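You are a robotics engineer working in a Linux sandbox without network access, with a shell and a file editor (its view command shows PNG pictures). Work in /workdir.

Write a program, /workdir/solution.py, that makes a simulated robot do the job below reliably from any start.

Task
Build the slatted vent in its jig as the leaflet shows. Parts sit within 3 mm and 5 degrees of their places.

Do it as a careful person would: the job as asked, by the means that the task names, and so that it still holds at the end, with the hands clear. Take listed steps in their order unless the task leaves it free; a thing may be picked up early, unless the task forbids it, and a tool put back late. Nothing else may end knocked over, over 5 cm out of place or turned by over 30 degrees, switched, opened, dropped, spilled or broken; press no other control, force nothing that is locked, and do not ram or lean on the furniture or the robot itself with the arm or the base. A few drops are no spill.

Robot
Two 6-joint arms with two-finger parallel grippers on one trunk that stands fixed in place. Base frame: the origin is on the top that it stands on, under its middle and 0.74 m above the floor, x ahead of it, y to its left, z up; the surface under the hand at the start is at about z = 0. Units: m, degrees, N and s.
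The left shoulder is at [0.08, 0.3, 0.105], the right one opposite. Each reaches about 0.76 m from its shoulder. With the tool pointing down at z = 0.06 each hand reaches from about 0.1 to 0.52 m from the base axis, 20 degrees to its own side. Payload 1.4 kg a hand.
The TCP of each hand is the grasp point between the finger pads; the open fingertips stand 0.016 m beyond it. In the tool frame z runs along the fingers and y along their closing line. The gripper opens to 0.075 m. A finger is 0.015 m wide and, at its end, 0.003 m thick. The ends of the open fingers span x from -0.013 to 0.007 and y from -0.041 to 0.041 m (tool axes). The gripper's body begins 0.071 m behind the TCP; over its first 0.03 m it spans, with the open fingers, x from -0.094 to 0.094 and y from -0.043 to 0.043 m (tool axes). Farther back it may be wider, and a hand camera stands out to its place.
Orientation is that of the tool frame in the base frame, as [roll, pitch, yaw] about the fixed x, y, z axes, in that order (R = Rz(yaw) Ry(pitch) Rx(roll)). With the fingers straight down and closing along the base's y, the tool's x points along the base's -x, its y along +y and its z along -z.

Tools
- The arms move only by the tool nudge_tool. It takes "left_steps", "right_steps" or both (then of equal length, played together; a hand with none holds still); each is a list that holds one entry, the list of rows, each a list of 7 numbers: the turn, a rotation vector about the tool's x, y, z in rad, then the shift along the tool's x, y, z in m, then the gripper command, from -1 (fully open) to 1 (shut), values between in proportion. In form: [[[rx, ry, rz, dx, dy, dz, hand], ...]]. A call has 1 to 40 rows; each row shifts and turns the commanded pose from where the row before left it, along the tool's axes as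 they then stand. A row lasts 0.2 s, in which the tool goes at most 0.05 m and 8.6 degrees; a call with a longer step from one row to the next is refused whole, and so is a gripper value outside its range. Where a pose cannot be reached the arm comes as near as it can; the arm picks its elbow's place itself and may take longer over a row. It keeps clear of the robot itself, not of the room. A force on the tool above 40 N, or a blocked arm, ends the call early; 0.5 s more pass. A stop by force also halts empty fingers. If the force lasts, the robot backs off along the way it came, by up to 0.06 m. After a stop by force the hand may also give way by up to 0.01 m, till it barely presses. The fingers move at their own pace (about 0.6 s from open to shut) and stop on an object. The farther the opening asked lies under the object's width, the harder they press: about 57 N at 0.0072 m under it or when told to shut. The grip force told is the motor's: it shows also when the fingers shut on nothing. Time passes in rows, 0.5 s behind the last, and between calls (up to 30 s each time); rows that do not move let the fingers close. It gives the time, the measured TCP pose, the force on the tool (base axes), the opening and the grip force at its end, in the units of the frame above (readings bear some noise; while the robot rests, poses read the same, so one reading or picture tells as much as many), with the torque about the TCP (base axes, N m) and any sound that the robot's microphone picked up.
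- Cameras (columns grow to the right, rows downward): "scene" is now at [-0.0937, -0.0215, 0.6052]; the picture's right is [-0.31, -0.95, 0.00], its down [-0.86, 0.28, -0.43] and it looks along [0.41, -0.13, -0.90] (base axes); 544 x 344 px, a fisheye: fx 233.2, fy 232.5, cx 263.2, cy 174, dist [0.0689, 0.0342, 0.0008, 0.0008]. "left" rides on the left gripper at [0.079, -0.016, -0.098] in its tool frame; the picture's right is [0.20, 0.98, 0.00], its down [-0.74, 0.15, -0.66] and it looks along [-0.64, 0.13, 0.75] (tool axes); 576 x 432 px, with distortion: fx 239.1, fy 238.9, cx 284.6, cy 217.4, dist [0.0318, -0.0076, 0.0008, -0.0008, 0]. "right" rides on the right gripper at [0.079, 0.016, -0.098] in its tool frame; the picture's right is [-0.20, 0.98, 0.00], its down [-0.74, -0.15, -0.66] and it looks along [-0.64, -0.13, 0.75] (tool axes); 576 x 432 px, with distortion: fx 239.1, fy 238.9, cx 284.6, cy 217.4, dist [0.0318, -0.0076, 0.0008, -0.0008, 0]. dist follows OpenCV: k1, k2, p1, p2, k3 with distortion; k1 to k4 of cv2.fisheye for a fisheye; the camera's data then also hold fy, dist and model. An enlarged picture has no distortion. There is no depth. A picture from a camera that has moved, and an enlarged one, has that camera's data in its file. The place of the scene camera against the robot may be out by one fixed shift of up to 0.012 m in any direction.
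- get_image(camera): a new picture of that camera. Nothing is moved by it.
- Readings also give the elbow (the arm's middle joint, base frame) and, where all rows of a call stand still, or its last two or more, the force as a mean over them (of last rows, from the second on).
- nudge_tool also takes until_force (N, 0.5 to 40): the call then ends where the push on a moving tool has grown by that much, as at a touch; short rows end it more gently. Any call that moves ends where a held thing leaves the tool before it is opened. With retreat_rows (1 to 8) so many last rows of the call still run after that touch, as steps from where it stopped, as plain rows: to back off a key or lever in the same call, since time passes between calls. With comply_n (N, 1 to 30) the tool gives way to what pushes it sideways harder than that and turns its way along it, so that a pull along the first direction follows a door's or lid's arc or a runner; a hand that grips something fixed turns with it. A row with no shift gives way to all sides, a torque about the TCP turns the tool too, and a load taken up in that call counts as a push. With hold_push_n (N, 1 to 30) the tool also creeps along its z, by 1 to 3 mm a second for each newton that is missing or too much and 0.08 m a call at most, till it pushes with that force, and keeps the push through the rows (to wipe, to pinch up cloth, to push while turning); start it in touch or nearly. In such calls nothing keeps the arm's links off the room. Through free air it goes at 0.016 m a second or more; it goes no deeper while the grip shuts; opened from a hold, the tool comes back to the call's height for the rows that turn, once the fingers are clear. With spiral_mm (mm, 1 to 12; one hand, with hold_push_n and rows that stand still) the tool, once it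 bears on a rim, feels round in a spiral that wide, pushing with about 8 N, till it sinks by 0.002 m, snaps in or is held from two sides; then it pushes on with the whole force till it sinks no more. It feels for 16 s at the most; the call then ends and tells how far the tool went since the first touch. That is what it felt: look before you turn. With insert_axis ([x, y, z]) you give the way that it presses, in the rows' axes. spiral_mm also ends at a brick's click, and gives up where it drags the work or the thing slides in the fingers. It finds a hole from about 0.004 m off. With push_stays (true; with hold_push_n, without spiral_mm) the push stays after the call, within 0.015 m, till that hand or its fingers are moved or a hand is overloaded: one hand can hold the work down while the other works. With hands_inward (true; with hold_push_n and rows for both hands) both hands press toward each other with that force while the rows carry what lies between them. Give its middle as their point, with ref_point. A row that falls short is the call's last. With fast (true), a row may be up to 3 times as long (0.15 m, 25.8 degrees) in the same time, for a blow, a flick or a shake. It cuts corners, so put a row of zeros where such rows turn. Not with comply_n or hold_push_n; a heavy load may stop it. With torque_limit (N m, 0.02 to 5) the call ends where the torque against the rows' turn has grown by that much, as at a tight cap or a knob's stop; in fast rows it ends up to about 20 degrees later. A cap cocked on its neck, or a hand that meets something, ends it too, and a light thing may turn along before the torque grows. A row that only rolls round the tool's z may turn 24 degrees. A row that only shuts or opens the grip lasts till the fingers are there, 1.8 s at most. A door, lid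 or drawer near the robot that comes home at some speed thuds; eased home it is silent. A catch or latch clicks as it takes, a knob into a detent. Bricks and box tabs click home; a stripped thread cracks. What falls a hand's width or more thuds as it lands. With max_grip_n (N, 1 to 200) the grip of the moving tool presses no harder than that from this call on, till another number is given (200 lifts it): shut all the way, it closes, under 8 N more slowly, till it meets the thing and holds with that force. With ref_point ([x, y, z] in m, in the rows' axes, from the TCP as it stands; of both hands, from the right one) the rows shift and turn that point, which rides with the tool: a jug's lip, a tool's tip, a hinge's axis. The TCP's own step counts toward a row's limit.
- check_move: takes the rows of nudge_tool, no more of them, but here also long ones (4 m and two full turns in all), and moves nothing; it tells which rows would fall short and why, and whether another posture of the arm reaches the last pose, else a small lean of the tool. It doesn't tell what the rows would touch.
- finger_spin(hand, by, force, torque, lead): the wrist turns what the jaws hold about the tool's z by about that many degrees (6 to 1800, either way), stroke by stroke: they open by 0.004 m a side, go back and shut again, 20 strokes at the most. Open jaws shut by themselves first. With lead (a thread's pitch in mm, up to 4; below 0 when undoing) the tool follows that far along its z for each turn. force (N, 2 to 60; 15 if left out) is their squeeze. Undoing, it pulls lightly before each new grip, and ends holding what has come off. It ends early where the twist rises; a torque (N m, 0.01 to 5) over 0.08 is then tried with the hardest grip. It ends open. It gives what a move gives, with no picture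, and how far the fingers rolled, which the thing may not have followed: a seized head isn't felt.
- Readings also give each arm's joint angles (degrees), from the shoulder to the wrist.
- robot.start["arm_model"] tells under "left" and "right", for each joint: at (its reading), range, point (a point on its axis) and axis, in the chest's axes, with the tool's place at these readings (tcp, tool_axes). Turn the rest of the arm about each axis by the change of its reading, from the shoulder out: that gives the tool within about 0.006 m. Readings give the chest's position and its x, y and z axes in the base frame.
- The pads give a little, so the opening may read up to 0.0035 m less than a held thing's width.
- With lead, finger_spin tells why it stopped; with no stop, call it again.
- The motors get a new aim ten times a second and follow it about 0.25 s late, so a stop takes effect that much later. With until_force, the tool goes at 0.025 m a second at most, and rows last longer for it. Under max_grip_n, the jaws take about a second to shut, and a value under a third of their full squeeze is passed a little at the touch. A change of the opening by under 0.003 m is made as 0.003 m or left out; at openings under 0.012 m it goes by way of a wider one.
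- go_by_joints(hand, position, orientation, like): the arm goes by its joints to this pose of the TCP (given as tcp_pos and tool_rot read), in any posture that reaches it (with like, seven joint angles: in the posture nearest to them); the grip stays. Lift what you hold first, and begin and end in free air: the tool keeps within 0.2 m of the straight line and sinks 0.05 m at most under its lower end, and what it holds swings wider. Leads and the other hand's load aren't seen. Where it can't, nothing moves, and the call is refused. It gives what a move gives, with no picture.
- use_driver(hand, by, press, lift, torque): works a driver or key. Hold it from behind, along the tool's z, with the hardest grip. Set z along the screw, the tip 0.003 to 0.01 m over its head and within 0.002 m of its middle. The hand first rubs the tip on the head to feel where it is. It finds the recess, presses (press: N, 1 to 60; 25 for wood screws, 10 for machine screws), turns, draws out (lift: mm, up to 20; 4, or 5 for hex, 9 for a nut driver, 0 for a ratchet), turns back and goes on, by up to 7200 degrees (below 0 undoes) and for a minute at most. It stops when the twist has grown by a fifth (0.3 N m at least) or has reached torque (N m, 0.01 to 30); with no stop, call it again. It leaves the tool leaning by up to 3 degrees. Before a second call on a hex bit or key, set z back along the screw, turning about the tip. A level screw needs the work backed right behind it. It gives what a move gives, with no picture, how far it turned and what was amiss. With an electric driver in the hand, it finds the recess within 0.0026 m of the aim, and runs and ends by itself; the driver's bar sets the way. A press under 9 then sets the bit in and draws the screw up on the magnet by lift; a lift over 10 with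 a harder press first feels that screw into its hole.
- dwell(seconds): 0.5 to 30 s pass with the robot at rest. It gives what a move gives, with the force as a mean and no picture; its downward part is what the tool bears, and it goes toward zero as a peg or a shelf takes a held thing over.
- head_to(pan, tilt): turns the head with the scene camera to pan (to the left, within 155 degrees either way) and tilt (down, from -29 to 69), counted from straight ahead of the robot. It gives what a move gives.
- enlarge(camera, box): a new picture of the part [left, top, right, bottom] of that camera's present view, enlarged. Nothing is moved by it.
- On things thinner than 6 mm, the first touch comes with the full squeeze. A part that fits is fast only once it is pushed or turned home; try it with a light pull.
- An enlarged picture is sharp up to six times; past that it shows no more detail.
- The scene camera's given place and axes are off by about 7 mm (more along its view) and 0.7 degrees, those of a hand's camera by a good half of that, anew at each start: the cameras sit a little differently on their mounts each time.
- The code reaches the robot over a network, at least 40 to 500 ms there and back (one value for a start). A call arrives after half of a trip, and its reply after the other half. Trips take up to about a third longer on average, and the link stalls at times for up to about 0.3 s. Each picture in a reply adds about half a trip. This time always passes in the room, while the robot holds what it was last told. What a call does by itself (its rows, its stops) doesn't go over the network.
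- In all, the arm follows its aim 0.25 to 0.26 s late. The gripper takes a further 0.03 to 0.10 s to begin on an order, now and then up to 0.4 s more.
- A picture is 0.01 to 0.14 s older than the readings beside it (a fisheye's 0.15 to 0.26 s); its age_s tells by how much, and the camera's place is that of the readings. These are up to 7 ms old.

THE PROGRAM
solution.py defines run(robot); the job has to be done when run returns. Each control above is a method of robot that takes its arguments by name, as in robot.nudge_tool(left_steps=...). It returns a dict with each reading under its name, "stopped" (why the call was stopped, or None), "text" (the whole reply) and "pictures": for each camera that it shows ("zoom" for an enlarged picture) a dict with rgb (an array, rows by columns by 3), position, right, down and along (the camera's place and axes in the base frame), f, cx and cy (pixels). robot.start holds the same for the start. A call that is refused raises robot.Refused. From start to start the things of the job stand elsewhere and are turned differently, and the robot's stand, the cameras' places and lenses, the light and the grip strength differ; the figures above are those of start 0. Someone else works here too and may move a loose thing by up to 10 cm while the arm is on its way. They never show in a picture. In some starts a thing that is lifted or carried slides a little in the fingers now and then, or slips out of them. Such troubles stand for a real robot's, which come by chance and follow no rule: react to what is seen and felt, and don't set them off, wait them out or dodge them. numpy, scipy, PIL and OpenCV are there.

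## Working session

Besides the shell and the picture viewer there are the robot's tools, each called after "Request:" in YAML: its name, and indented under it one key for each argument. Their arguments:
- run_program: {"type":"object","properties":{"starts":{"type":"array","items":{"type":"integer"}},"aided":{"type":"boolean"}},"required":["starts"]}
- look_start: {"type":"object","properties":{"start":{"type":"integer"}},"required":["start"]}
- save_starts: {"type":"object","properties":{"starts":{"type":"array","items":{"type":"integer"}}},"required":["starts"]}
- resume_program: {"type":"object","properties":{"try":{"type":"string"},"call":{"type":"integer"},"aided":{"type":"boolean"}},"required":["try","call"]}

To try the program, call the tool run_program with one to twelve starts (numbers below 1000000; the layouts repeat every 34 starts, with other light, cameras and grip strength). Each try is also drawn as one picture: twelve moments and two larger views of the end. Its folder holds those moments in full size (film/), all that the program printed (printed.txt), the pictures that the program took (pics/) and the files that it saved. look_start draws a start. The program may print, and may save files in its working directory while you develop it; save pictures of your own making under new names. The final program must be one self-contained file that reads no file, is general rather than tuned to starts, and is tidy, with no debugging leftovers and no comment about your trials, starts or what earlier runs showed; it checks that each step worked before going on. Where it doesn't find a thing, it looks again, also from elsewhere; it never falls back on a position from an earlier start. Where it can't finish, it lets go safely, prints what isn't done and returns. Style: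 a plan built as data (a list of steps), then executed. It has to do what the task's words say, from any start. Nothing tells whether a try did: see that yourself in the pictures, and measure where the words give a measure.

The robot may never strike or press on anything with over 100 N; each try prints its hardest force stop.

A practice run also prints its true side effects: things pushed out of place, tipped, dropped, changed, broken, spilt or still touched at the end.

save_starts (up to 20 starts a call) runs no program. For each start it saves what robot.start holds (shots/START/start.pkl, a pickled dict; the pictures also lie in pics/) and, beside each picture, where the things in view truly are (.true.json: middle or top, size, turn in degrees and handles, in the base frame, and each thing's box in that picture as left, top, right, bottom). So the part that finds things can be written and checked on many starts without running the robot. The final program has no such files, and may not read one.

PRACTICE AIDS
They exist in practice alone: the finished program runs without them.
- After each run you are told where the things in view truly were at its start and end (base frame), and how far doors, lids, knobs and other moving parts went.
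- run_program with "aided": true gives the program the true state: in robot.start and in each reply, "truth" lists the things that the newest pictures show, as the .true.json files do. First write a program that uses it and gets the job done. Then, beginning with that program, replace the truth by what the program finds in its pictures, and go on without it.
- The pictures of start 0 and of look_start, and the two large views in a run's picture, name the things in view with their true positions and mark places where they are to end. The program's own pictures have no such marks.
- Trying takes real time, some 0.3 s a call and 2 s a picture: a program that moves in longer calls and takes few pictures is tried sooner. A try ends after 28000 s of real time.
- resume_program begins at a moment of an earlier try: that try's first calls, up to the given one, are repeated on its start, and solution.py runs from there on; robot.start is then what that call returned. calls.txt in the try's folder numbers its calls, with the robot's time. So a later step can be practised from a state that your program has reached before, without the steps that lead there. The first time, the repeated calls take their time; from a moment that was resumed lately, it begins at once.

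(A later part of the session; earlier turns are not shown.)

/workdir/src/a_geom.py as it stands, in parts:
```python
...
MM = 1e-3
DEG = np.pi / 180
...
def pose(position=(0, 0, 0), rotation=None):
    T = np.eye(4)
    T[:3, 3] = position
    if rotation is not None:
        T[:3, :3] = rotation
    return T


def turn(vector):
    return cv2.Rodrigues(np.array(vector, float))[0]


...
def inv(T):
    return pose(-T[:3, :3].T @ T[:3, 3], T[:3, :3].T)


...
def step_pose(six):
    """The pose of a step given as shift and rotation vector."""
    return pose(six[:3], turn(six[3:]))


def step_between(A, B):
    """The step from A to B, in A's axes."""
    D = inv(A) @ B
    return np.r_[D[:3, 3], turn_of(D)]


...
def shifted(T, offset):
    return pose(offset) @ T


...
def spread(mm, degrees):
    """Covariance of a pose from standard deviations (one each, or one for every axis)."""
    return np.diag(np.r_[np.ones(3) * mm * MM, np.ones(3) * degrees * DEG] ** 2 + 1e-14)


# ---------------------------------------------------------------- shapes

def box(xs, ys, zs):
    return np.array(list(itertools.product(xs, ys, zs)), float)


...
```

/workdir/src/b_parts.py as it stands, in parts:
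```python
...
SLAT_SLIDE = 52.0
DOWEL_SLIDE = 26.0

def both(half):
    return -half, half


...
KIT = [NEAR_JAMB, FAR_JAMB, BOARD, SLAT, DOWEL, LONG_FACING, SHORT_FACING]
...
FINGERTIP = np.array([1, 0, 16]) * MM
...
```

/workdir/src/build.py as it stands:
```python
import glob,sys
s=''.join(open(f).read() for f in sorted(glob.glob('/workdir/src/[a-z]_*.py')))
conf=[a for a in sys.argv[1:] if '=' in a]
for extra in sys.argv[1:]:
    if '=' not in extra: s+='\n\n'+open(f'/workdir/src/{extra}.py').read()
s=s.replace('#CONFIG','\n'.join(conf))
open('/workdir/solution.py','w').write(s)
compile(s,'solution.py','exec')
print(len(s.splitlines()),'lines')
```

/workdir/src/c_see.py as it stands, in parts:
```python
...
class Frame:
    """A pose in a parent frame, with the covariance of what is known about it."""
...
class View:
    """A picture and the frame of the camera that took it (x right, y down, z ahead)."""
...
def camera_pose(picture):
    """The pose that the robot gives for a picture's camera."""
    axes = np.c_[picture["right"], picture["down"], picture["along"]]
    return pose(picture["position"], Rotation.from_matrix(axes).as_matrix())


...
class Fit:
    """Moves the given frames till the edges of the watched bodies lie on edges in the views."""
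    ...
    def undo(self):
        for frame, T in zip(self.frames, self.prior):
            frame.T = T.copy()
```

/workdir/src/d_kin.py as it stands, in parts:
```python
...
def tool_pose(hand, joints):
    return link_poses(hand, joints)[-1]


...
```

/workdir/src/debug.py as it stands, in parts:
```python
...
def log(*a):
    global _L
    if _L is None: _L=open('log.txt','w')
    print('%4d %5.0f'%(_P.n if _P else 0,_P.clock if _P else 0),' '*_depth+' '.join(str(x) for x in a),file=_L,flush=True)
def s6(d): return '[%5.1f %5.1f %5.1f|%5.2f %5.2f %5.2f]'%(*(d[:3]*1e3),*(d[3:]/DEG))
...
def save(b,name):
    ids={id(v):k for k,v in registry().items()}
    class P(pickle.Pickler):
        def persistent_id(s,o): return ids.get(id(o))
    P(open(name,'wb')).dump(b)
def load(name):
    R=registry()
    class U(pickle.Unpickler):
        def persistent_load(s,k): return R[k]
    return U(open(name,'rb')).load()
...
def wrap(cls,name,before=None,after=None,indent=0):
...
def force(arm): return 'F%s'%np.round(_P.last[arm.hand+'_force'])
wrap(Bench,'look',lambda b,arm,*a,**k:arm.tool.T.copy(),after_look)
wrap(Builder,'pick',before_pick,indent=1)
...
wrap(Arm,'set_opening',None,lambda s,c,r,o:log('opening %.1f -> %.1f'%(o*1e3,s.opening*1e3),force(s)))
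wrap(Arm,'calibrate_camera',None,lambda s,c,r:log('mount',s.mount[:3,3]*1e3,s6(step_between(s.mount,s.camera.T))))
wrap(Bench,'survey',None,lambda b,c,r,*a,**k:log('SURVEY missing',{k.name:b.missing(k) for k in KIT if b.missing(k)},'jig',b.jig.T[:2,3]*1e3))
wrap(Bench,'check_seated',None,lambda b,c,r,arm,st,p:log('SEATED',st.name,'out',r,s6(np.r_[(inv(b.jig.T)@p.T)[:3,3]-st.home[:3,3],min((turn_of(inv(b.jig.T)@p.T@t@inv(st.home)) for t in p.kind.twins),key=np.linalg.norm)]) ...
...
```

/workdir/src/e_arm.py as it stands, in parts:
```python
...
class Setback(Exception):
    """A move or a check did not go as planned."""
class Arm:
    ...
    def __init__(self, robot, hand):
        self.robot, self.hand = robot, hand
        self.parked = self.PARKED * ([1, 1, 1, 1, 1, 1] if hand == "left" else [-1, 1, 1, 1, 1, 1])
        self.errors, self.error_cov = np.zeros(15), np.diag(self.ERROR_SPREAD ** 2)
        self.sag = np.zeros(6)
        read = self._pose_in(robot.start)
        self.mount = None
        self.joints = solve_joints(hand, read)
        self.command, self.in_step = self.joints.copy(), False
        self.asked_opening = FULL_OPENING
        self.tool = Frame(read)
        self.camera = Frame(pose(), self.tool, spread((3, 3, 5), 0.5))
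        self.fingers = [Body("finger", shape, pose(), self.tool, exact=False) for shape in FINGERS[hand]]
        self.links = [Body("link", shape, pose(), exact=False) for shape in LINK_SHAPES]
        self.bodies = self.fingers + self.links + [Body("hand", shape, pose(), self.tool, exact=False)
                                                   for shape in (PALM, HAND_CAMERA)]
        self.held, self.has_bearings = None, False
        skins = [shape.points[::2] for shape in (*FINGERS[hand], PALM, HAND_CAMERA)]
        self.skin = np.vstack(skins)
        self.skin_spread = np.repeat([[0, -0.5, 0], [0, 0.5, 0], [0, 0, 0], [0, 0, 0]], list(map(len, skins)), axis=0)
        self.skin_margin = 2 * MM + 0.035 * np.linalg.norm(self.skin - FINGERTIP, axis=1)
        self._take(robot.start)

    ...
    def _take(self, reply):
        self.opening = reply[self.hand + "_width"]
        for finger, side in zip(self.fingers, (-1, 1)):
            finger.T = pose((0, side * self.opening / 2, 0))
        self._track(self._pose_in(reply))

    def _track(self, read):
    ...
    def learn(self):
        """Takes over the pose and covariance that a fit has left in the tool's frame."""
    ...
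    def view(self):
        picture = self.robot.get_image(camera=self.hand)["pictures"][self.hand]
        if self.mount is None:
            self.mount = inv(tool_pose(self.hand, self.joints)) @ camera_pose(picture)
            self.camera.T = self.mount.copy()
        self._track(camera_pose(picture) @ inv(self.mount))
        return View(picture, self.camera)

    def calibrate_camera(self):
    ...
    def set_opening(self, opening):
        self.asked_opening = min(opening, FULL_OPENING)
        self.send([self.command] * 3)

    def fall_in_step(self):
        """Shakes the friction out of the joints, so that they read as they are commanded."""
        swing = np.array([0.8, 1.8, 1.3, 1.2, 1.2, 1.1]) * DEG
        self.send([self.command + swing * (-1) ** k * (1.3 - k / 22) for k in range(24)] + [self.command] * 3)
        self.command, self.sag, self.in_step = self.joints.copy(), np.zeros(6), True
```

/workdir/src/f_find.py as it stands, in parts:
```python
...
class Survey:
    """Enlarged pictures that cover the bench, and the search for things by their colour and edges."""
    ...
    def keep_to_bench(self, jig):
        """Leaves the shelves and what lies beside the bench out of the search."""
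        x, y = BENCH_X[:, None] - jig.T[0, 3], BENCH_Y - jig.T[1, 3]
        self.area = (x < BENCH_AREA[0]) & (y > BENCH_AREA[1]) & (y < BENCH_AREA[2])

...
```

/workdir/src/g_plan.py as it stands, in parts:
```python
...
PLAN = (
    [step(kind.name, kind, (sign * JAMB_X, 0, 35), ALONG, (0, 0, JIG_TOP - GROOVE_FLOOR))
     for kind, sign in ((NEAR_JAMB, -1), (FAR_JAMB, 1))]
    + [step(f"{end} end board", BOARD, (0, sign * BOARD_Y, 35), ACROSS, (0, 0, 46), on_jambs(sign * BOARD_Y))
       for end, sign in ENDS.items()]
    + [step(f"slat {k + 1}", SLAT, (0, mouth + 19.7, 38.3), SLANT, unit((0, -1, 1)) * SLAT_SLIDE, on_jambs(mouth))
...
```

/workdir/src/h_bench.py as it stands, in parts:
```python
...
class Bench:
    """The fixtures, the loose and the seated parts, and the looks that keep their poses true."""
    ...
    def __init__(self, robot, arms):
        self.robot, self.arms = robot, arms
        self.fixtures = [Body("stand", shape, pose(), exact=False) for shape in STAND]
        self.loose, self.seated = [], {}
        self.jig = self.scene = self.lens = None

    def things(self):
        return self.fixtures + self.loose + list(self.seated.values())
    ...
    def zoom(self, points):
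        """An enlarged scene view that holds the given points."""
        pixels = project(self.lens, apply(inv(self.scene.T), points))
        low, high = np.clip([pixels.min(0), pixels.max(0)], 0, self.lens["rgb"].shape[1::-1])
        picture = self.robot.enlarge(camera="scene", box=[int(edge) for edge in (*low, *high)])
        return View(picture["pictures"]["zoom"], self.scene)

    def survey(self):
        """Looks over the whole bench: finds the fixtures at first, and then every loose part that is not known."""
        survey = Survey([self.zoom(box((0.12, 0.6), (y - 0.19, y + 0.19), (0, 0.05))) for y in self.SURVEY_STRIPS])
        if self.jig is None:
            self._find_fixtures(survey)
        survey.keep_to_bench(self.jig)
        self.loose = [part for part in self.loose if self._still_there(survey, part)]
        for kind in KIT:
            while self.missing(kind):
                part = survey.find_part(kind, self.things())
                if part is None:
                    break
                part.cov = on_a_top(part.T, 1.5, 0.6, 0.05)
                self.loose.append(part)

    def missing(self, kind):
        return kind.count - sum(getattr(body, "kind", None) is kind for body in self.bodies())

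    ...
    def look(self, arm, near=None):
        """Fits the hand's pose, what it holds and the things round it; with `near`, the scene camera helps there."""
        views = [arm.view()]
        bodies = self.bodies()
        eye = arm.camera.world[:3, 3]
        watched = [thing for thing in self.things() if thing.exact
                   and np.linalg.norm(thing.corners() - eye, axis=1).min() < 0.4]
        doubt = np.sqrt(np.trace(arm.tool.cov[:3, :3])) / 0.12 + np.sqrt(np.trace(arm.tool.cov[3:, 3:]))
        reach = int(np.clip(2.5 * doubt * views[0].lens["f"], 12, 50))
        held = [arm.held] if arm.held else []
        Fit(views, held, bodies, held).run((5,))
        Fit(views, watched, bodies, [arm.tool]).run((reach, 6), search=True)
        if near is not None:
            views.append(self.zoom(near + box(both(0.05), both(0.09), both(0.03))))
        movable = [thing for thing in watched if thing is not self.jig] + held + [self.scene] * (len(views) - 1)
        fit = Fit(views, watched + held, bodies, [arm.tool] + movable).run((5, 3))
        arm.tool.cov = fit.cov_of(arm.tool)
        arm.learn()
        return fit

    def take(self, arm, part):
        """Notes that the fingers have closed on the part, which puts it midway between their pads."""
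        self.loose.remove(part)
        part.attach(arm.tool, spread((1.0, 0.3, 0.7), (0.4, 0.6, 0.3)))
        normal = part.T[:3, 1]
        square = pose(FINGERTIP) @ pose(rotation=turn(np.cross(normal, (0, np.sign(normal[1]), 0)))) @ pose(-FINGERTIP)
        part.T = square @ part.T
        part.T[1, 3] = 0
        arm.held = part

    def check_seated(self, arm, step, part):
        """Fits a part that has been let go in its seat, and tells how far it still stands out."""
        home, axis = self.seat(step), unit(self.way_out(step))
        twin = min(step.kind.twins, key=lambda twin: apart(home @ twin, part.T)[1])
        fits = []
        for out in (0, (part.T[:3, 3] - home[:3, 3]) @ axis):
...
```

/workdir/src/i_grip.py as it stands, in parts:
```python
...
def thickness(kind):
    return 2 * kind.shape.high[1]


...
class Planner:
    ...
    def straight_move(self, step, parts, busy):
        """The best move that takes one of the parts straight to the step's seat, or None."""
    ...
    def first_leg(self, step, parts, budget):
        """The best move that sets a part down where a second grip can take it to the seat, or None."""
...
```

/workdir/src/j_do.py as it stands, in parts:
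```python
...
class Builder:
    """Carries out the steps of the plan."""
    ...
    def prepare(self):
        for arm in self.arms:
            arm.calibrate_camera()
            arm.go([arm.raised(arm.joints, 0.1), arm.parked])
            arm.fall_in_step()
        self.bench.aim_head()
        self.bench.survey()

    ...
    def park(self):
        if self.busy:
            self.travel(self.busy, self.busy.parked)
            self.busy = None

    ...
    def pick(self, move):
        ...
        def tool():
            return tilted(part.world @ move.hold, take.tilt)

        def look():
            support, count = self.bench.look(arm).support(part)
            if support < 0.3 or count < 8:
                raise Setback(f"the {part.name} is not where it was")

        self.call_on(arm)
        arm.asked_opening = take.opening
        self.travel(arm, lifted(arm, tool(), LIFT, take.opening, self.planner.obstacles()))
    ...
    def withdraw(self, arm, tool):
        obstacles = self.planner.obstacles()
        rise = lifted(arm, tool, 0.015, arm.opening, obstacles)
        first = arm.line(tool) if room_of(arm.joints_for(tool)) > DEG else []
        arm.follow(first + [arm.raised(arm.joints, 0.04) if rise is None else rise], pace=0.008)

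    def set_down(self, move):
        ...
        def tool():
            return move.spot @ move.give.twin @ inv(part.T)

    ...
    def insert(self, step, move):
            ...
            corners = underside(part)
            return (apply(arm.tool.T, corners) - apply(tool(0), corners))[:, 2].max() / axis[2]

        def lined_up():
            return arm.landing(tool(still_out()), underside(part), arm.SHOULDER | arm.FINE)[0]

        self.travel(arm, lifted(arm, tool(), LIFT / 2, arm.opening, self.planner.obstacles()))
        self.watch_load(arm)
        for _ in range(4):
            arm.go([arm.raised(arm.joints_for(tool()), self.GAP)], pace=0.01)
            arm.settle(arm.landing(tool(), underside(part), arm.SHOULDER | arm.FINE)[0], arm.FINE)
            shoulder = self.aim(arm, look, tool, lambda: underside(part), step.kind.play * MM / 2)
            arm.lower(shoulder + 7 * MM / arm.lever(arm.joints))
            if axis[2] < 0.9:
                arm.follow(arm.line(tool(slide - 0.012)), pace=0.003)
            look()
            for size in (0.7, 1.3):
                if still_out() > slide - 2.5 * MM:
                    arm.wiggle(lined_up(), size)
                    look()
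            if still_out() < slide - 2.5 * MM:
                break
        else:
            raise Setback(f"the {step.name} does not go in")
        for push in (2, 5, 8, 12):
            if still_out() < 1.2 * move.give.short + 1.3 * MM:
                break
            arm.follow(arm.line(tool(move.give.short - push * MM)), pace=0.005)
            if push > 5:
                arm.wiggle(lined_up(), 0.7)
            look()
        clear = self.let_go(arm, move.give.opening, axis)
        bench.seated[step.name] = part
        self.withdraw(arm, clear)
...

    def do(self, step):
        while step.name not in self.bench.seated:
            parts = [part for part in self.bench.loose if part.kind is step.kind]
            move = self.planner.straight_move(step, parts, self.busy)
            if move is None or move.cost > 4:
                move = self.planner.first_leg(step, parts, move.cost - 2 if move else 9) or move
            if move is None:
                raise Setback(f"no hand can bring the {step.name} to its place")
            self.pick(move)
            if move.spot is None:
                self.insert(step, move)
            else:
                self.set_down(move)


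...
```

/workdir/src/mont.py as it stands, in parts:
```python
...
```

```bash
cd /workdir && cp -r src src_v1 && python3 - <<'E'
import re
def sub(f,a,b,n=1):
    s=open(f).read(); assert s.count(a)>=1,(f,a); open(f,'w').write(s.replace(a,b) if n==0 else s.replace(a,b,n))
sub('src/b_parts.py','DOWEL_SLIDE = 26.0','DOWEL_SLIDE = 22.0')
sub('src/e_arm.py','''        picture = self.robot.get_image(camera=self.hand)["pictures"][self.hand]
        if self.mount is None:
            self.mount = inv(tool_pose(self.hand, self.joints)) @ camera_pose(picture)
            self.camera.T = self.mount.copy()
        self._track(camera_pose(picture) @ inv(self.mount))
        return View(picture, self.camera)
''','''        reply = self.robot.get_image(camera=self.hand)
        self._take(reply)
        return View(reply["pictures"][self.hand], self.camera)
''')
sub('src/e_arm.py','''        self.mount = None
''','')
sub('src/e_arm.py','''        self.camera = Frame(pose(), self.tool, spread((3, 3, 5), 0.5))
''','''        self.camera = Frame(inv(read) @ camera_pose(robot.start["pictures"][hand]), self.tool, spread((3, 3, 5), 0.5))
''')
sub('src/debug.py','''wrap(Arm,'calibrate_camera',None,lambda s,c,r:log('mount',s.mount[:3,3]*1e3,s6(step_between(s.mount,s.camera.T))))''',
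'''wrap(Arm,'calibrate_camera',lambda s:s.camera.T.copy(),lambda s,c,r:log('mount',c[:3,3]*1e3,s6(step_between(c,s.camera.T))))''')
sub('src/a_geom.py','''

# ---------------------------------------------------------------- shapes
''','''

def spread_from(T, cov):
    """The covariance of a frame that rides at T in another frame with the given covariance."""
    back = inv(T)
    effect = np.kron(np.eye(2), back[:3, :3])
    effect[:3, 3:] = np.cross(back[:3, 3], back[:3, :3].T).T
    return effect @ cov @ effect.T


# ---------------------------------------------------------------- shapes
''')
E
python3 - <<'E'
exec(open('/workdir/src/dev.py').read())
T=pose((.1,.02,-.03),turn((.3,.5,-1)))
d=np.array([1,2,3,4,5,6])*1e-5
e=step_between(T,step_pose(d)@T)
print(np.sqrt(np.diag(spread_from(T,np.outer(d,d))))*1e5,e*1e5)
st=pickle.load(open('/workdir/shots/3/start.pkl','rb')); print(st.keys(), st['pictures'].keys())
E
./lg 015 "STEP near jamb" 125 170
```

```text
[3.01 2.06 1.13 5.03 6.08 3.83] [-3.01  2.06  1.13 -5.03  6.08  3.83]
dict_keys(['stopped', 'text', 'clock', 'left_tcp_pos', 'left_tool_rot', 'left_force', 'left_moment', 'left_width', 'left_gripper_force', 'left_joint angles', 'left_elbow', 'right_tcp_pos', 'right_tool_rot', 'right_force', 'right_moment', 'right_width', 'right_gripper_force', 'right_joint angles', 'right_elbow', 'chest position', 'chest axes', 'head pan, tilt', 'pictures', 'arm_model']) dict_keys(['scene', 'right', 'left'])
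23 46 ==== STEP near jamb real 24s
23 46 PICK near jamb left at [397. 224. 23.] cost 0.4 lean 0 off 0 tilt 0 open 38 short 0 
24 66 go l n 3 miss [-0.27 0.25 0.88 -0.42 -0.29 -0.32]
25 66 look l inn [-5.8 6.2 -0.9|-0.82 -1.97 -1.98] sup 0.61/1322 part 0.68/209 [-16.0 127.3 -133.2|1.84 19.36 13.85] est-true [1.1 1. -0. ] y-4.0 t0
26 72 go l n 3 miss [-0.02 0.16 0.29 -0.29 -0.3 -0.1 ]
27 72 look l inn [1.0 -0.9 0.6|-0.02 0.17 -0.11] sup 0.62/729 part 0.00/0 [-165.4 113.9 -31.1|9.99 15.64 65.37] est-true [1.1 1. -0. ] y-4.0 t0
28 76 go l n 3 miss [-0.17 -0.04 -0.05 -0.09 -0.44 -0.26]
29 76 look l inn [-4.0 -0.5 -1.4|0.22 -0.20 -0.08] sup 0.63/1008 part 0.69/162 [-5.6 0.4 -76.8|-0.14 0.44 -0.11] est-true [0.8 1.2 -0. ] y-4.0 t0
30 79 go l n 1 miss [-0.13 0.26 -0.58 0.25 -0.2 -0.16]
31 79 look l inn [0.7 -0.0 -0.4|0.02 0.01 0.05] sup 0.62/759 part 0.79/154 [-11.5 1.9 -36.3|0.81 6.26 -0.06] est-true [0.8 0.9 -0. ] y-4.0 t0
32 84 lower 37.1 mm, short -0.4 others [-0.01 6.54 0.17 -0.15 -0.02 0. ] F[-2. -1. 1.]
33 84 look l inn [-0.9 -0.1 -0.4|-0.01 -0.05 -0.09] sup 0.60/576 part 0.71/125 [-0.9 0.2 0.8|-0.28 -0.16 -0.11] est-true [0.7 0.8 -0. ] y-4.0 t0
34 86 opening 0.0 -> 17.3 F[-2. -1. 2.]
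35 86 look l inn [-0.2 -0.1 -0.3|0.05 0.03 -0.01] sup 0.59/582 held 0.65/90 [-1.1 -0.1 1.2|-0.18 -0.05 -0.12] est-true [0.4 0.7 0.5] y-4.0 t0
36 90 follow miss [-0.09 -0.12 0.92 -0.54 -0.08 -0.01] F[0. -0. -2.]
37 90 look l inn [-1.5 0.2 0.4|0.18 -0.05 -0.05] sup 0.65/749 held 0.63/89 [-1.1 -0.2 1.4|-0.14 -0.10 -0.12] est-true [0.3 0.7 1. ] y-4.0 t0
37 90 INSERT
38 96 go l n 3 miss [-0.06 0.17 0.53 -0.54 0.43 -0.09]
39 96 look l inn [-0.2 0.4 1.8|-0.21 0.25 -0.21] sup 0.64/473 held 0.56/90 [-1.0 -0.1 1.2|-0.20 -0.11 -0.09] seat [-1.6 -0.6 37.9|0.31 0.28 0.21] est-true [-0.8 -0.6 0.9]
40 99 go l n 1 miss [-0.02 0.25 0.05 -0.2 0.25 -0.02]
41 101 settle [0.01 0. 0. 0.13 -0.29 -0.01] left [-0. 0. 0. 0.08 -0.15 0.08]
43 101 look l inn [0.7 1.0 0.3|-0.16 0.07 0.00] sup 0.63/567 held 0.54/180 [-1.2 -0.1 1.5|0.30 0.02 -0.03] seat [1.3 -0.6 11.3|-0.78 -1.05 0.14] est-true [0.1 -0.6 0.3] y
44 104 settle [0.02 0. 0. 0.08 0.37 0.16] left [0.01 0. 0. 0.11 -0.08 0.08]
46 104 look l inn [0.8 1.3 -0.1|-0.08 -0.00 -0.14] sup 0.63/568 held 0.54/181 [-1.2 -0.1 1.6|0.36 0.10 -0.01] seat [1.6 -0.6 11.2|-0.94 -0.81 0.24] est-true [0.4 -0.6 0.2
47 108 settle [-0.14 0. 0. 0.12 0.1 0.09] left [0. 0. -0. 0.31 -0.04 -0.12]
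49 108 look l inn [1.0 0.9 -0.4|-0.04 0.08 -0.07] sup 0.63/569 held 0.54/180 [-1.3 -0.1 1.6|0.39 0.13 -0.01] seat [1.8 -0.9 11.2|-1.01 -0.82 -0.05] est-true [-0.4 0.1 0.2
50 111 settle [-0.14 0. 0. 0.17 0.07 -0.19] left [0. 0. 0. -0.13 0.12 0.1 ]
52 111 look l inn [1.5 0.7 -0.4|0.04 0.11 0.00] sup 0.63/566 held 0.54/179 [-1.3 -0.1 1.7|0.38 0.17 0.01] seat [1.2 1.2 11.6|-0.55 -0.65 0.11] est-true [-0. 0.2 0.6] y-90
53 114 settle [-0.18 0. 0. -0.29 0.16 -0.07] left [0.07 0. 0. -0.01 -0. -0.15]
55 114 look l inn [0.4 1.1 -0.3|-0.11 -0.10 -0.04] sup 0.63/574 held 0.54/180 [-1.3 -0.1 1.6|0.40 0.15 -0.01] seat [1.3 -0.9 11.3|-0.97 -0.76 -0.20] est-true [0.1 0.1 0.3
56 117 settle [-0.08 0. 0. 0.1 0.04 -0.28] left [-0. 0. 0. 0.05 -0.01 0.12]
58 117 look l inn [1.3 1.3 -0.1|0.06 0.04 -0.15] sup 0.63/567 held 0.54/179 [-1.3 -0.1 1.6|0.41 0.16 -0.00] seat [1.7 0.2 11.3|-0.90 -0.64 0.27] est-true [-0.5 0.2 0.3] y
59 121 lower 12.3 mm, short 6.4 others [-0.13 0.99 0.13 -0.19 0.03 -0.21] F[-1. -0. 3.]
61 121 look l inn [0.4 1.0 -0.8|-0.09 -0.07 0.13] sup 0.63/551 held 0.54/179 [-1.3 -0.1 1.6|0.35 0.44 0.00] seat [1.3 0.8 5.7|0.10 -0.19 0.23] est-true [0.1 -0.2 0.7] y-9
62 128 wiggle 0.7 F[-2. 0. 1.]
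64 128 look l inn [1.1 0.5 -0.6|0.01 0.06 -0.02] sup 0.61/532 held 0.52/162 [-1.1 -0.1 1.3|-0.19 0.68 -0.13] seat [0.2 0.5 4.4|0.49 0.63 -0.08] est-true [0. -0.5 0.4] y-9
65 135 wiggle 1.3 F[-2. -0. 2.]
67 135 look l inn [0.8 0.9 -0.6|-0.05 0.01 0.06] sup 0.61/524 held 0.53/154 [-1.0 -0.1 1.2|-0.24 0.73 -0.15] seat [0.4 0.3 3.6|0.57 0.67 -0.07] est-true [0.2 0.3 0.6] y-9
68 138 go l n 1 miss [0.02 0.03 0.16 0.34 0.07 0.06]
69 140 settle [-0.06 0. 0. -0.5 -0.15 -0.1 ] left [-0.1 0. -0. 0.01 -0.1 -0.04]
71 140 look l inn [1.5 1.4 0.5|-0.01 0.21 -0.03] sup 0.62/567 held 0.54/179 [-1.3 -0.0 1.5|0.39 0.92 -0.02] seat [2.2 1.1 12.0|-0.60 -1.16 0.23] est-true [-0. 0.1 1. ] y-
72 144 settle [-0.17 0. 0. -0.17 0.5 0.05] left [0.04 0. 0. 0.08 0.04 -0.07]
74 144 look l inn [0.7 1.0 -0.3|-0.08 -0.00 0.05] sup 0.63/575 held 0.55/182 [-1.3 -0.0 1.6|0.49 1.00 0.00] seat [1.6 -0.6 11.8|-0.95 -1.06 -0.12] est-true [0.4 0.4 0.8] 
75 147 settle [-0.04 0. 0. 0.07 0.24 -0.17] left [0.01 0. -0. -0.09 0.1 -0.11]
77 147 look l inn [0.8 0.8 -0.2|-0.05 0.05 -0.01] sup 0.63/571 held 0.55/181 [-1.4 -0.0 1.7|0.50 1.06 0.02] seat [1.3 0.6 11.9|-0.74 -0.89 -0.08] est-true [0.1 0.6 0.9] y
78 150 settle [-0.12 0. 0. -0.19 0.2 -0.2 ] left [0.04 0. -0. 0.14 0.18 0.15]
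80 150 look l inn [0.9 1.0 -0.5|-0.04 0.06 0.01] sup 0.63/568 held 0.55/182 [-1.4 -0.0 1.7|0.49 1.04 0.02] seat [1.8 -0.3 11.9|-0.96 -1.03 0.10] est-true [-0.4 -0.3 0.9] 
81 153 settle [-0.14 0. 0. 0.04 0.21 -0.04] left [-0.19 0. 0. 0.36 -0.2 -0.2 ]
83 153 look l inn [1.1 1.7 -0.4|-0.10 -0.01 -0.19] sup 0.63/569 held 0.54/183 [-1.4 -0.0 1.7|0.54 1.05 0.01] seat [3.6 -0.8 11.6|-1.38 -0.95 0.18] est-true [0.4 0.2 0.6] 
84 156 settle [-0.46 0. 0. 0.36 -0.09 -0.29] left [-0.05 0. 0. -0.4 0.07 0.08]
86 156 look l inn [0.8 0.8 -0.3|0.01 0.03 0.03] sup 0.63/570 held 0.55/183 [-1.4 -0.0 1.7|0.51 1.09 0.03] seat [0.7 1.7 12.1|-0.56 -0.66 0.11] est-true [0.5 -0.4 0.1] y-9
87 160 lower 12.5 mm, short 2.7 others [-0.14 1.68 -0.04 0.33 -0.26 -0.15] F[-3. 4. 2.]
89 160 look l inn [0.5 1.1 -1.2|-0.16 -0.08 -0.05] sup 0.61/528 held 0.52/159 [-1.3 -0.1 1.4|0.01 1.25 -0.10] seat [0.0 4.6 3.6|1.36 0.43 0.03] est-true [-0.2 -0.4 0.6] y
90 167 wiggle 0.7 F[-2. 3. 1.]
92 167 look l inn [1.0 1.0 -0.5|0.02 0.12 -0.04] sup 0.61/526 held 0.51/159 [-1.2 -0.2 1.4|-0.12 1.24 -0.14] seat [0.0 4.5 3.5|1.36 0.53 -0.00] est-true [-0.2 0.5 0.5] y-
93 174 wiggle 1.3 F[-0. 2. 3.]
95 174 look l inn [1.2 1.1 -0.3|0.04 0.05 -0.13] sup 0.61/533 held 0.52/162 [-1.2 -0.2 1.3|-0.24 1.18 -0.13] seat [0.3 4.3 3.5|1.29 0.62 -0.08] est-true [0.1 0.3 0.5] y-9
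96 178 go l n 1 miss [-0.12 -0.12 0.2 -0.02 0.05 -0.02]
97 180 settle [0.09 0. 0. -0.16 -0.14 -0.03] left [-0.1 0. 0. 0.19 -0.17 0.09]
99 180 look l inn [-0.0 -0.1 0.3|-0.01 0.02 0.15] sup 0.63/574 held 0.54/184 [-1.3 -0.0 1.6|0.45 1.26 -0.05] seat [1.4 -2.3 12.9|-1.31 -1.39 0.13] est-true [0.2 -0.3 0.9]
100 183 settle [0.13 0. 0. 0.36 0.37 0.25] left [0.11 0. 0. -0.25 0.21 -0.07]
102 183 look l inn [0.8 1.4 -0.2|-0.08 0.03 -0.07] sup 0.63/575 held 0.55/181 [-1.4 -0.0 1.7|0.52 1.35 -0.02] seat [1.3 0.9 13.3|-0.70 -1.10 -0.07] est-true [0.1 -0.1 0.3
103 186 settle [-0.04 0. 0. -0.3 0.42 -0.12] left [0.07 0. -0. -0.14 0.02 0.05]
105 186 look l inn [0.5 0.9 -0.3|-0.10 0.06 0.03] sup 0.63/579 held 0.55/184 [-1.5 -0.1 1.7|0.55 1.39 -0.02] seat [0.7 -0.1 13.2|-0.89 -0.93 -0.05] est-true [-0.5 -0.1 0.
106 189 settle [0. 0. 0. -0.18 0.2 -0.05] left [-0.08 0. 0. 0.11 -0.14 0. ]
108 189 look l inn [1.1 1.2 -0.2|-0.05 0.04 -0.10] sup 0.63/576 held 0.54/187 [-1.5 -0.1 1.8|0.59 1.41 -0.02] seat [2.1 -0.4 13.0|-1.25 -0.84 0.18] est-true [-0.1 0.6 1. 
109 193 settle [-0.29 0. 0. 0.06 -0.06 -0.1 ] left [0.01 0. 0. -0.04 0.08 0.05]
111 193 look l inn [0.9 0.9 -0.4|-0.09 0.01 0.05] sup 0.63/576 held 0.55/185 [-1.5 -0.1 1.8|0.56 1.42 -0.01] seat [1.7 -0.2 13.1|-1.06 -0.98 0.01] est-true [-0.5 -0.2 1.1
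112 196 settle [-0.14 0. 0. -0.04 0.15 -0.14] left [0.02 0. 0. 0.16 -0.16 0.01]
114 196 look l inn [1.3 1.3 -0.1|-0.00 0.03 -0.06] sup 0.62/580 held 0.54/187 [-1.5 -0.1 1.8|0.56 1.42 -0.01] seat [1.7 -0.8 12.9|-1.35 -0.79 0.05] est-true [-0.5 0.2 0.9
115 200 lower 14.0 mm, short 1.0 others [-0.19 2.19 -0.11 0.02 0.06 -0.16] F[-1. 2. 1.]
117 200 look l inn [0.7 1.0 -0.6|-0.10 -0.07 -0.15] sup 0.61/518 held 0.52/154 [-1.3 -0.1 1.5|0.15 1.27 -0.11] seat [0.4 0.7 0.6|0.23 0.62 0.05] est-true [0.2 0.7 0.6] y-
118 203 follow miss [-0.01 -0.28 -0.36 0.4 0.12 -0.12] F[0. -4. 1.]
120 203 look l inn [1.4 0.7 -0.1|0.03 0.17 -0.01] sup 0.60/516 held 0.52/152 [-1.2 -0.1 1.4|-0.03 1.24 -0.12] seat [0.4 0.8 1.1|-0.13 0.20 0.11] est-true [-0.8 -0.2 0.1] 
121 206 follow miss [0.04 -0.31 -0.73 0.97 0.24 -0.04] F[0. -2. 0.]
123 206 look l inn [0.8 0.9 -0.4|-0.01 -0.00 -0.02] sup 0.60/518 held 0.53/155 [-1.2 -0.1 1.3|-0.04 1.49 -0.14] seat [0.4 0.6 0.3|0.07 0.17 0.07] est-true [0.2 0.5 0.3] y
123 206 LET_GO
125 210 opening 28.0 -> 27.5 F[1. -3. 0.]
126 212 follow miss [0.03 -0.58 0.49 0.08 -0. 0.03] F[0. 0. -0.]
128 212 look l inn [0.4 0.2 -0.3|-0.17 0.15 0.03] sup 0.61/816 part 0.56/288 est-true [-0.1 0.4 0.4] y-90.0 t0
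130 212 look l inn [-0.1 0.0 -0.1|0.00 -0.00 0.01] sup 0.61/816 part 0.56/288 est-true [-0.1 0.4 0.5] y-90.0 t0
130 212 SEATED near jamb out 0.0004031130281118222 [0.1 0.4 0.4|0.14 -0.29 0.06]
130 212 ==== STEP far jamb real 118s
130 212 PICK far jamb left at [417. 269. 23.] cost 0.7 lean 10 off 0 tilt 0 open 38 short 0 
131 220 go l n 3 miss [0.07 -0.4 -0.29 0.44 -0.54 0.21]
132 220 look l inn [0.1 -0.3 -1.4|0.47 -0.10 0.02] sup 0.71/594 part 0.82/211 [0.1 -1.9 -80.4|-0.01 0.43 0.34] est-true [0.8 0.3 -0. ] y0.0 t0
133 223 go l n 1 miss [-0. 0.01 -0.49 0.34 -0.36 0.31]
134 223 look l inn [-0.1 -0.1 0.1|0.05 -0.02 -0.06] sup 0.67/461 part 0.73/202 [-12.3 -0.7 -37.4|0.26 6.24 0.19] est-true [0.8 -0.1 -0. ] y0.0 t0
135 226 settle [-0.05 0. 0. 0.21 0.37 -0.34] left [-0.26 0. -0. -0.16 0.09 -0.21]
136 226 look l inn [-0.6 -0.4 0.1|-0.03 0.02 -0.01] sup 0.68/468 part 0.74/203 [-9.8 -0.9 -37.5|0.46 5.75 -0.06] est-true [0.8 -0.1 -0. ] y0.0 t0
137 228 settle [-0.21 0. 0. -0.28 0.13 -0.19] left [0.09 0. -0. -0.02 0.14 0.03]
138 228 look l inn [-0.3 -0.6 -0.0|-0.14 0.05 0.02] sup 0.65/471 part 0.68/204 [-10.5 1.9 -37.6|0.40 5.94 0.05] est-true [0.7 0.1 0. ] y0.0 t0
139 233 lower 37.7 mm, short -0.5 others [0.08 6.48 0.05 0.14 0.06 0.05] F[-3. -2. 0.]
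140 233 look l inn [-0.6 -0.3 -0.5|-0.09 0.07 -0.04] sup 0.63/458 part 0.63/222 [1.0 0.8 -0.0|-0.41 -0.78 -0.05] est-true [0.7 0.3 -0. ] y0.0 t0
141 235 opening 0.0 -> 17.3 F[-3. -1. 1.]
142 235 look l inn [-0.4 0.1 -0.3|0.04 -0.02 -0.02] sup 0.63/360 held 0.63/118 [1.3 0.0 -0.2|-0.15 -0.97 -0.05] est-true [1. 0.8 -0.1] y0.0 t0
143 239 follow miss [-0.05 0.22 0.1 0.22 -0.11 -0.02] F[2. 0. -1.]
144 239 look l inn [-0.6 -0.3 -0.2|0.14 0.03 0.03] sup 0.61/505 held 0.55/120 [1.3 0.0 -0.2|-0.28 -0.96 0.03] est-true [1.2 0.8 0.2] y0.0 t1
144 239 INSERT
145 245 go l n 3 miss [-0.03 -0.19 1.04 -0.23 0.15 -0.09]
146 245 look l inn [0.8 1.0 0.6|-0.19 -0.05 -0.26] sup 0.60/929 held 0.48/117 [1.8 -0.9 -2.3|-0.20 0.31 0.38] seat [-2.1 1.9 37.0|1.60 0.30 0.66] est-true [-1.9 -2.1 2. ]
147 248 go l n 1 miss [-0.06 0.06 -0.22 0.41 0.1 0.04]
148 250 settle [0.09 0. 0. -0.23 -0.04 -0.05] left [-0.03 0. -0. -0.04 -0.19 -0.05]
150 250 look l inn [2.2 2.1 -0.8|0.04 0.00 0.14] sup 0.59/1295 held 0.53/418 [-0.2 -0.4 -3.7|0.50 -0.43 0.33] seat [2.6 3.7 12.5|-1.46 -1.11 -0.24] est-true [-0.2 -0.3 1.
151 254 settle [-0.98 0. 0. -0.36 -1.08 -1.11] left [0. 0. -0. 0.21 0.02 0.03]
153 254 look l inn [0.5 0.8 -0.1|-0.04 0.14 0.03] sup 0.59/1298 held 0.54/416 [-0.5 -0.1 -4.4|0.44 -0.88 -0.04] seat [1.6 0.0 12.0|-1.34 -2.00 -0.35] est-true [0.8 0. -0.
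154 257 settle [-0.33 0. 0. 0.11 -0.45 -0.64] left [0.01 0. -0. -0.11 0.12 0.1 ]
156 257 look l inn [0.9 1.1 -0.2|-0.04 0.07 -0.09] sup 0.60/1294 held 0.53/414 [-0.6 -0.0 -4.5|0.37 -0.93 -0.08] seat [0.5 1.6 12.0|-0.71 -2.00 0.16] est-true [0.7 0.6 -0
157 261 settle [-0.19 0. 0. -0.23 0.09 -0.05] left [-0.03 0. -0. -0.15 -0. 0.12]
159 261 look l inn [0.9 1.3 0.2|0.01 -0.03 -0.03] sup 0.60/1298 held 0.54/415 [-0.5 0.0 -4.5|0.43 -0.94 -0.11] seat [0.6 1.3 11.9|-0.88 -2.01 0.16] est-true [0.8 1.3 -0.1
160 264 settle [-0.23 0. 0. -0.16 -0.06 -0.07] left [-0.02 0. -0. 0.08 -0.03 -0.21]
162 264 look l inn [1.2 1.2 -0.3|-0.02 0.01 0.03] sup 0.60/1343 held 0.54/414 [-0.5 -0.0 -4.6|0.41 -0.94 -0.14] seat [1.2 0.9 11.9|-0.96 -2.19 -0.24] est-true [0.4 0.9 -0
163 267 settle [-0.22 0. 0. -0.04 -0.06 -0.47] left [0.09 0. -0. -0.05 0.15 0.12]
165 267 look l inn [0.4 0.2 -0.3|-0.00 0.02 -0.02] sup 0.60/1342 held 0.54/414 [-0.6 -0.0 -4.4|0.50 -0.89 -0.16] seat [-0.7 0.6 12.1|-0.69 -2.25 0.06] est-true [0.5 1.6 0
166 271 lower 12.7 mm, short 3.6 others [-0.13 1.23 0.17 -0.38 -0.13 -0.03] F[1. 0. 2.]
168 271 look l inn [0.3 0.9 -0.3|-0.05 -0.11 0.10] sup 0.60/1270 held 0.54/379 [-0.8 -0.2 -4.5|0.02 -0.85 -0.12] seat [-0.6 0.9 2.5|0.03 -1.18 -0.08] est-true [-0.4 0.9 0
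169 274 follow miss [-0.02 -0.46 0.26 0.06 0.18 0.01] F[2. -1. 0.]
171 274 look l inn [0.6 1.0 0.1|-0.01 0.01 0.03] sup 0.59/1257 held 0.54/380 [-0.8 -0.1 -4.5|0.03 -0.86 -0.08] seat [-0.1 0.6 0.1|-0.22 -0.01 -0.04] est-true [0.1 0.6 0.1
171 274 LET_GO
173 278 opening 28.0 -> 27.5 F[0. -2. -0.]
174 281 follow miss [0.01 -0.49 0.8 -0.46 0.04 0.05] F[0. -1. 1.]
176 281 look l inn [0.5 0.9 -0.6|-0.05 0.10 -0.04] sup 0.62/1621 part 0.58/498 est-true [-0.1 0.5 0. ] y-90.0 t0
178 281 look l inn [-0.1 0.0 0.1|0.01 -0.01 0.03] sup 0.62/1624 part 0.58/501 est-true [-0. 0.3 -0. ] y-90.0 t0
178 281 SEATED far jamb out -3.836419754729838e-05 [-0.2 0.3 -0.0|-0.01 -0.53 0.08]
178 281 ==== STEP left end board real 163s
```

```bash
cd /workdir && python3 - <<'E'
def sub(f,a,b,n=1):
    s=open(f).read(); assert s.count(a)>=1,(f,a); open(f,'w').write(s.replace(a,b) if n==0 else s.replace(a,b,n))
f='src/h_bench.py'
sub(f,'''        held = [arm.held] if arm.held else []
        Fit(views, held, bodies, held).run((5,))
        Fit(views, watched, bodies, [arm.tool]).run((reach, 6), search=True)
        if near is not None:
            views.append(self.zoom(near + box(both(0.05), both(0.09), both(0.03))))
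''','''        Fit(views, watched, bodies, [arm.tool]).run((reach, 6), search=True)
        if near is not None:
            views.append(self.zoom(near + box(both(0.05), both(0.09), both(0.03))))
        held = [arm.held] if arm.held else []
        if held:
            self._follow_load(arm.held, views, bodies)
''')
sub(f,'''        arm.learn()
        return fit
''','''        arm.learn()
        for part in self.loose:
            support, count = fit.support(part)
            self.has_changed |= part.parent is None and count >= 40 and support < 0.3
        return fit

    @staticmethod
    def _follow_load(part, views, bodies):
        """Fits a held part in the fingers, where it may have slid."""
        steady = Fit(views, [part], bodies, [part]).run((5,))
        T, cov, evidence = part.T.copy(), part.cov, steady.evidence()
        steady.undo()
        part.cov = cov + spread_from(pose(-FINGERTIP) @ part.T, spread((5, 0, 5), (0, 4, 0)))
        slid = Fit(views, [part], bodies, [part]).run((24, 8, 5), search=True)
        part.cov = cov
        if slid.evidence() < evidence + 0.1 * abs(evidence) + 3:
            part.T = T
''')
sub(f,'''        self.jig = self.scene = self.lens = None
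''','''        self.jig = self.scene = self.lens = None
        self.has_changed = False
''')
sub(f,'''        survey.keep_to_bench(self.jig)
        self.loose =''','''        survey.keep_to_bench(self.jig)
        self.has_changed = False
        self.loose =''')
f='src/j_do.py'
sub(f,'''            if support < 0.3 or count < 8:
                raise Setback(f"the {part.name} is not where it was")
''','''            if support < 0.3 or count < 8:
                raise Setback(f"the {part.name} is not where it was")
            if self.bench.has_changed:
                raise Setback("a part has been moved")
''')
sub(f,'for _ in range(4):','for _ in range(6):')
sub(f,'1.2 * move.give.short + 1.3 * MM','1.2 * move.give.short + 2 * MM')
s=open(f).read()
s=s[:s.index('    def do(self, step):')]+'''    def advance(self, step):
        """Brings a part to the step's seat, or to a spot from where it can be brought there."""
        if self.bench.has_changed:
            self.park()
            self.bench.survey()
        parts = [part for part in self.bench.loose if part.kind is step.kind]
        move = self.planner.straight_move(step, parts, self.busy)
        if move is None or move.cost > 4:
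            move = self.planner.first_leg(step, parts, move.cost - 2 if move else 9) or move
        if move is None:
            raise Setback(f"no hand can bring the {step.name} to its place")
        self.pick(move)
        if move.spot is None:
            self.insert(step, move)
        else:
            self.set_down(move)

    def recover(self):
        """After a setback, frees the hand and looks over the bench again."""
        arm = self.busy
        if arm:
            if arm.held and arm.opening > thickness(arm.held.kind) - 4 * MM:
                raise Setback("stuck with a part in the hand")
            arm.held = None
            if arm.asked_opening == 0:
                arm.set_opening(arm.opening + 12 * MM)
            if arm.tool.T[2, 3] < 0.1:
                self.withdraw(arm, shifted(arm.tool.T, (0, 0, 0.04)))
            self.park()
            if not arm.in_step:
                arm.fall_in_step()
        self.bench.survey()

    def do(self, step):
        for _ in range(4):
            try:
                self.advance(step)
            except Setback as setback:
                print(f"{step.name}: {setback}")
                self.recover()
            if step.name in self.bench.seated:
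                return
        raise Setback(f"the {step.name} could not be seated")


def run(robot):
    builder = Builder(robot)
    builder.prepare()
    for step in PLAN:
        builder.do(step)
    builder.park()
'''
open(f,'w').write(s)
f='src/debug.py'
sub(f,'''wrap(Bench,'look',''','''def after_follow(c,part):
    d=step_between(c,part.T)
    if np.abs(d[:3]).max()>2e-3 or np.abs(d[3:]).max()>1.5*DEG: log('SLID',s6(d))
_ff=Bench._follow_load
def _fl(part,views,bodies):
    c=part.T.copy(); _ff(part,views,bodies); after_follow(c,part)
Bench._follow_load=staticmethod(_fl)
wrap(Bench,'look',''')
sub(f,'''    log(m)
''','''    low=[(p.name,)+tuple(np.round(fit.support(p),2)) for p in bench.loose if fit.support(p)[1]>=40 and fit.support(p)[0]<0.38 and p.parent is None]
    log(m)
    if low: log('LOW',[(a,float(b),int(c)) for a,b,c in low])
''')
sub(f,'''wrap(Bench,'survey',None,lambda b,c,r,*a,**k:log('SURVEY missing',{k.name:b.missing(k) for k in KIT if b.missing(k)},'jig',b.jig.T[:2,3]*1e3))''',
'''def after_survey(b,c,r,*a,**k):
    miss={k.name:b.missing(k) for k in KIT if b.missing(k)}
    log('SURVEY missing',miss,'jig',b.jig.T[:2,3]*1e3)
    save((b,_SURVEY.views),'survey_%d.pkl'%_P.n)
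_si=Survey.__init__
def _sn(s,v):
    global _SURVEY
    _SURVEY=s; _si(s,v)
Survey.__init__=_sn
wrap(Bench,'survey',None,after_survey)''')
sub('sm',"'HAND_OVER','SURVEY')","'HAND_OVER','SURVEY','SLID','LOW')")
E
python3 src/build.py debug
```

```text
1857 lines
```

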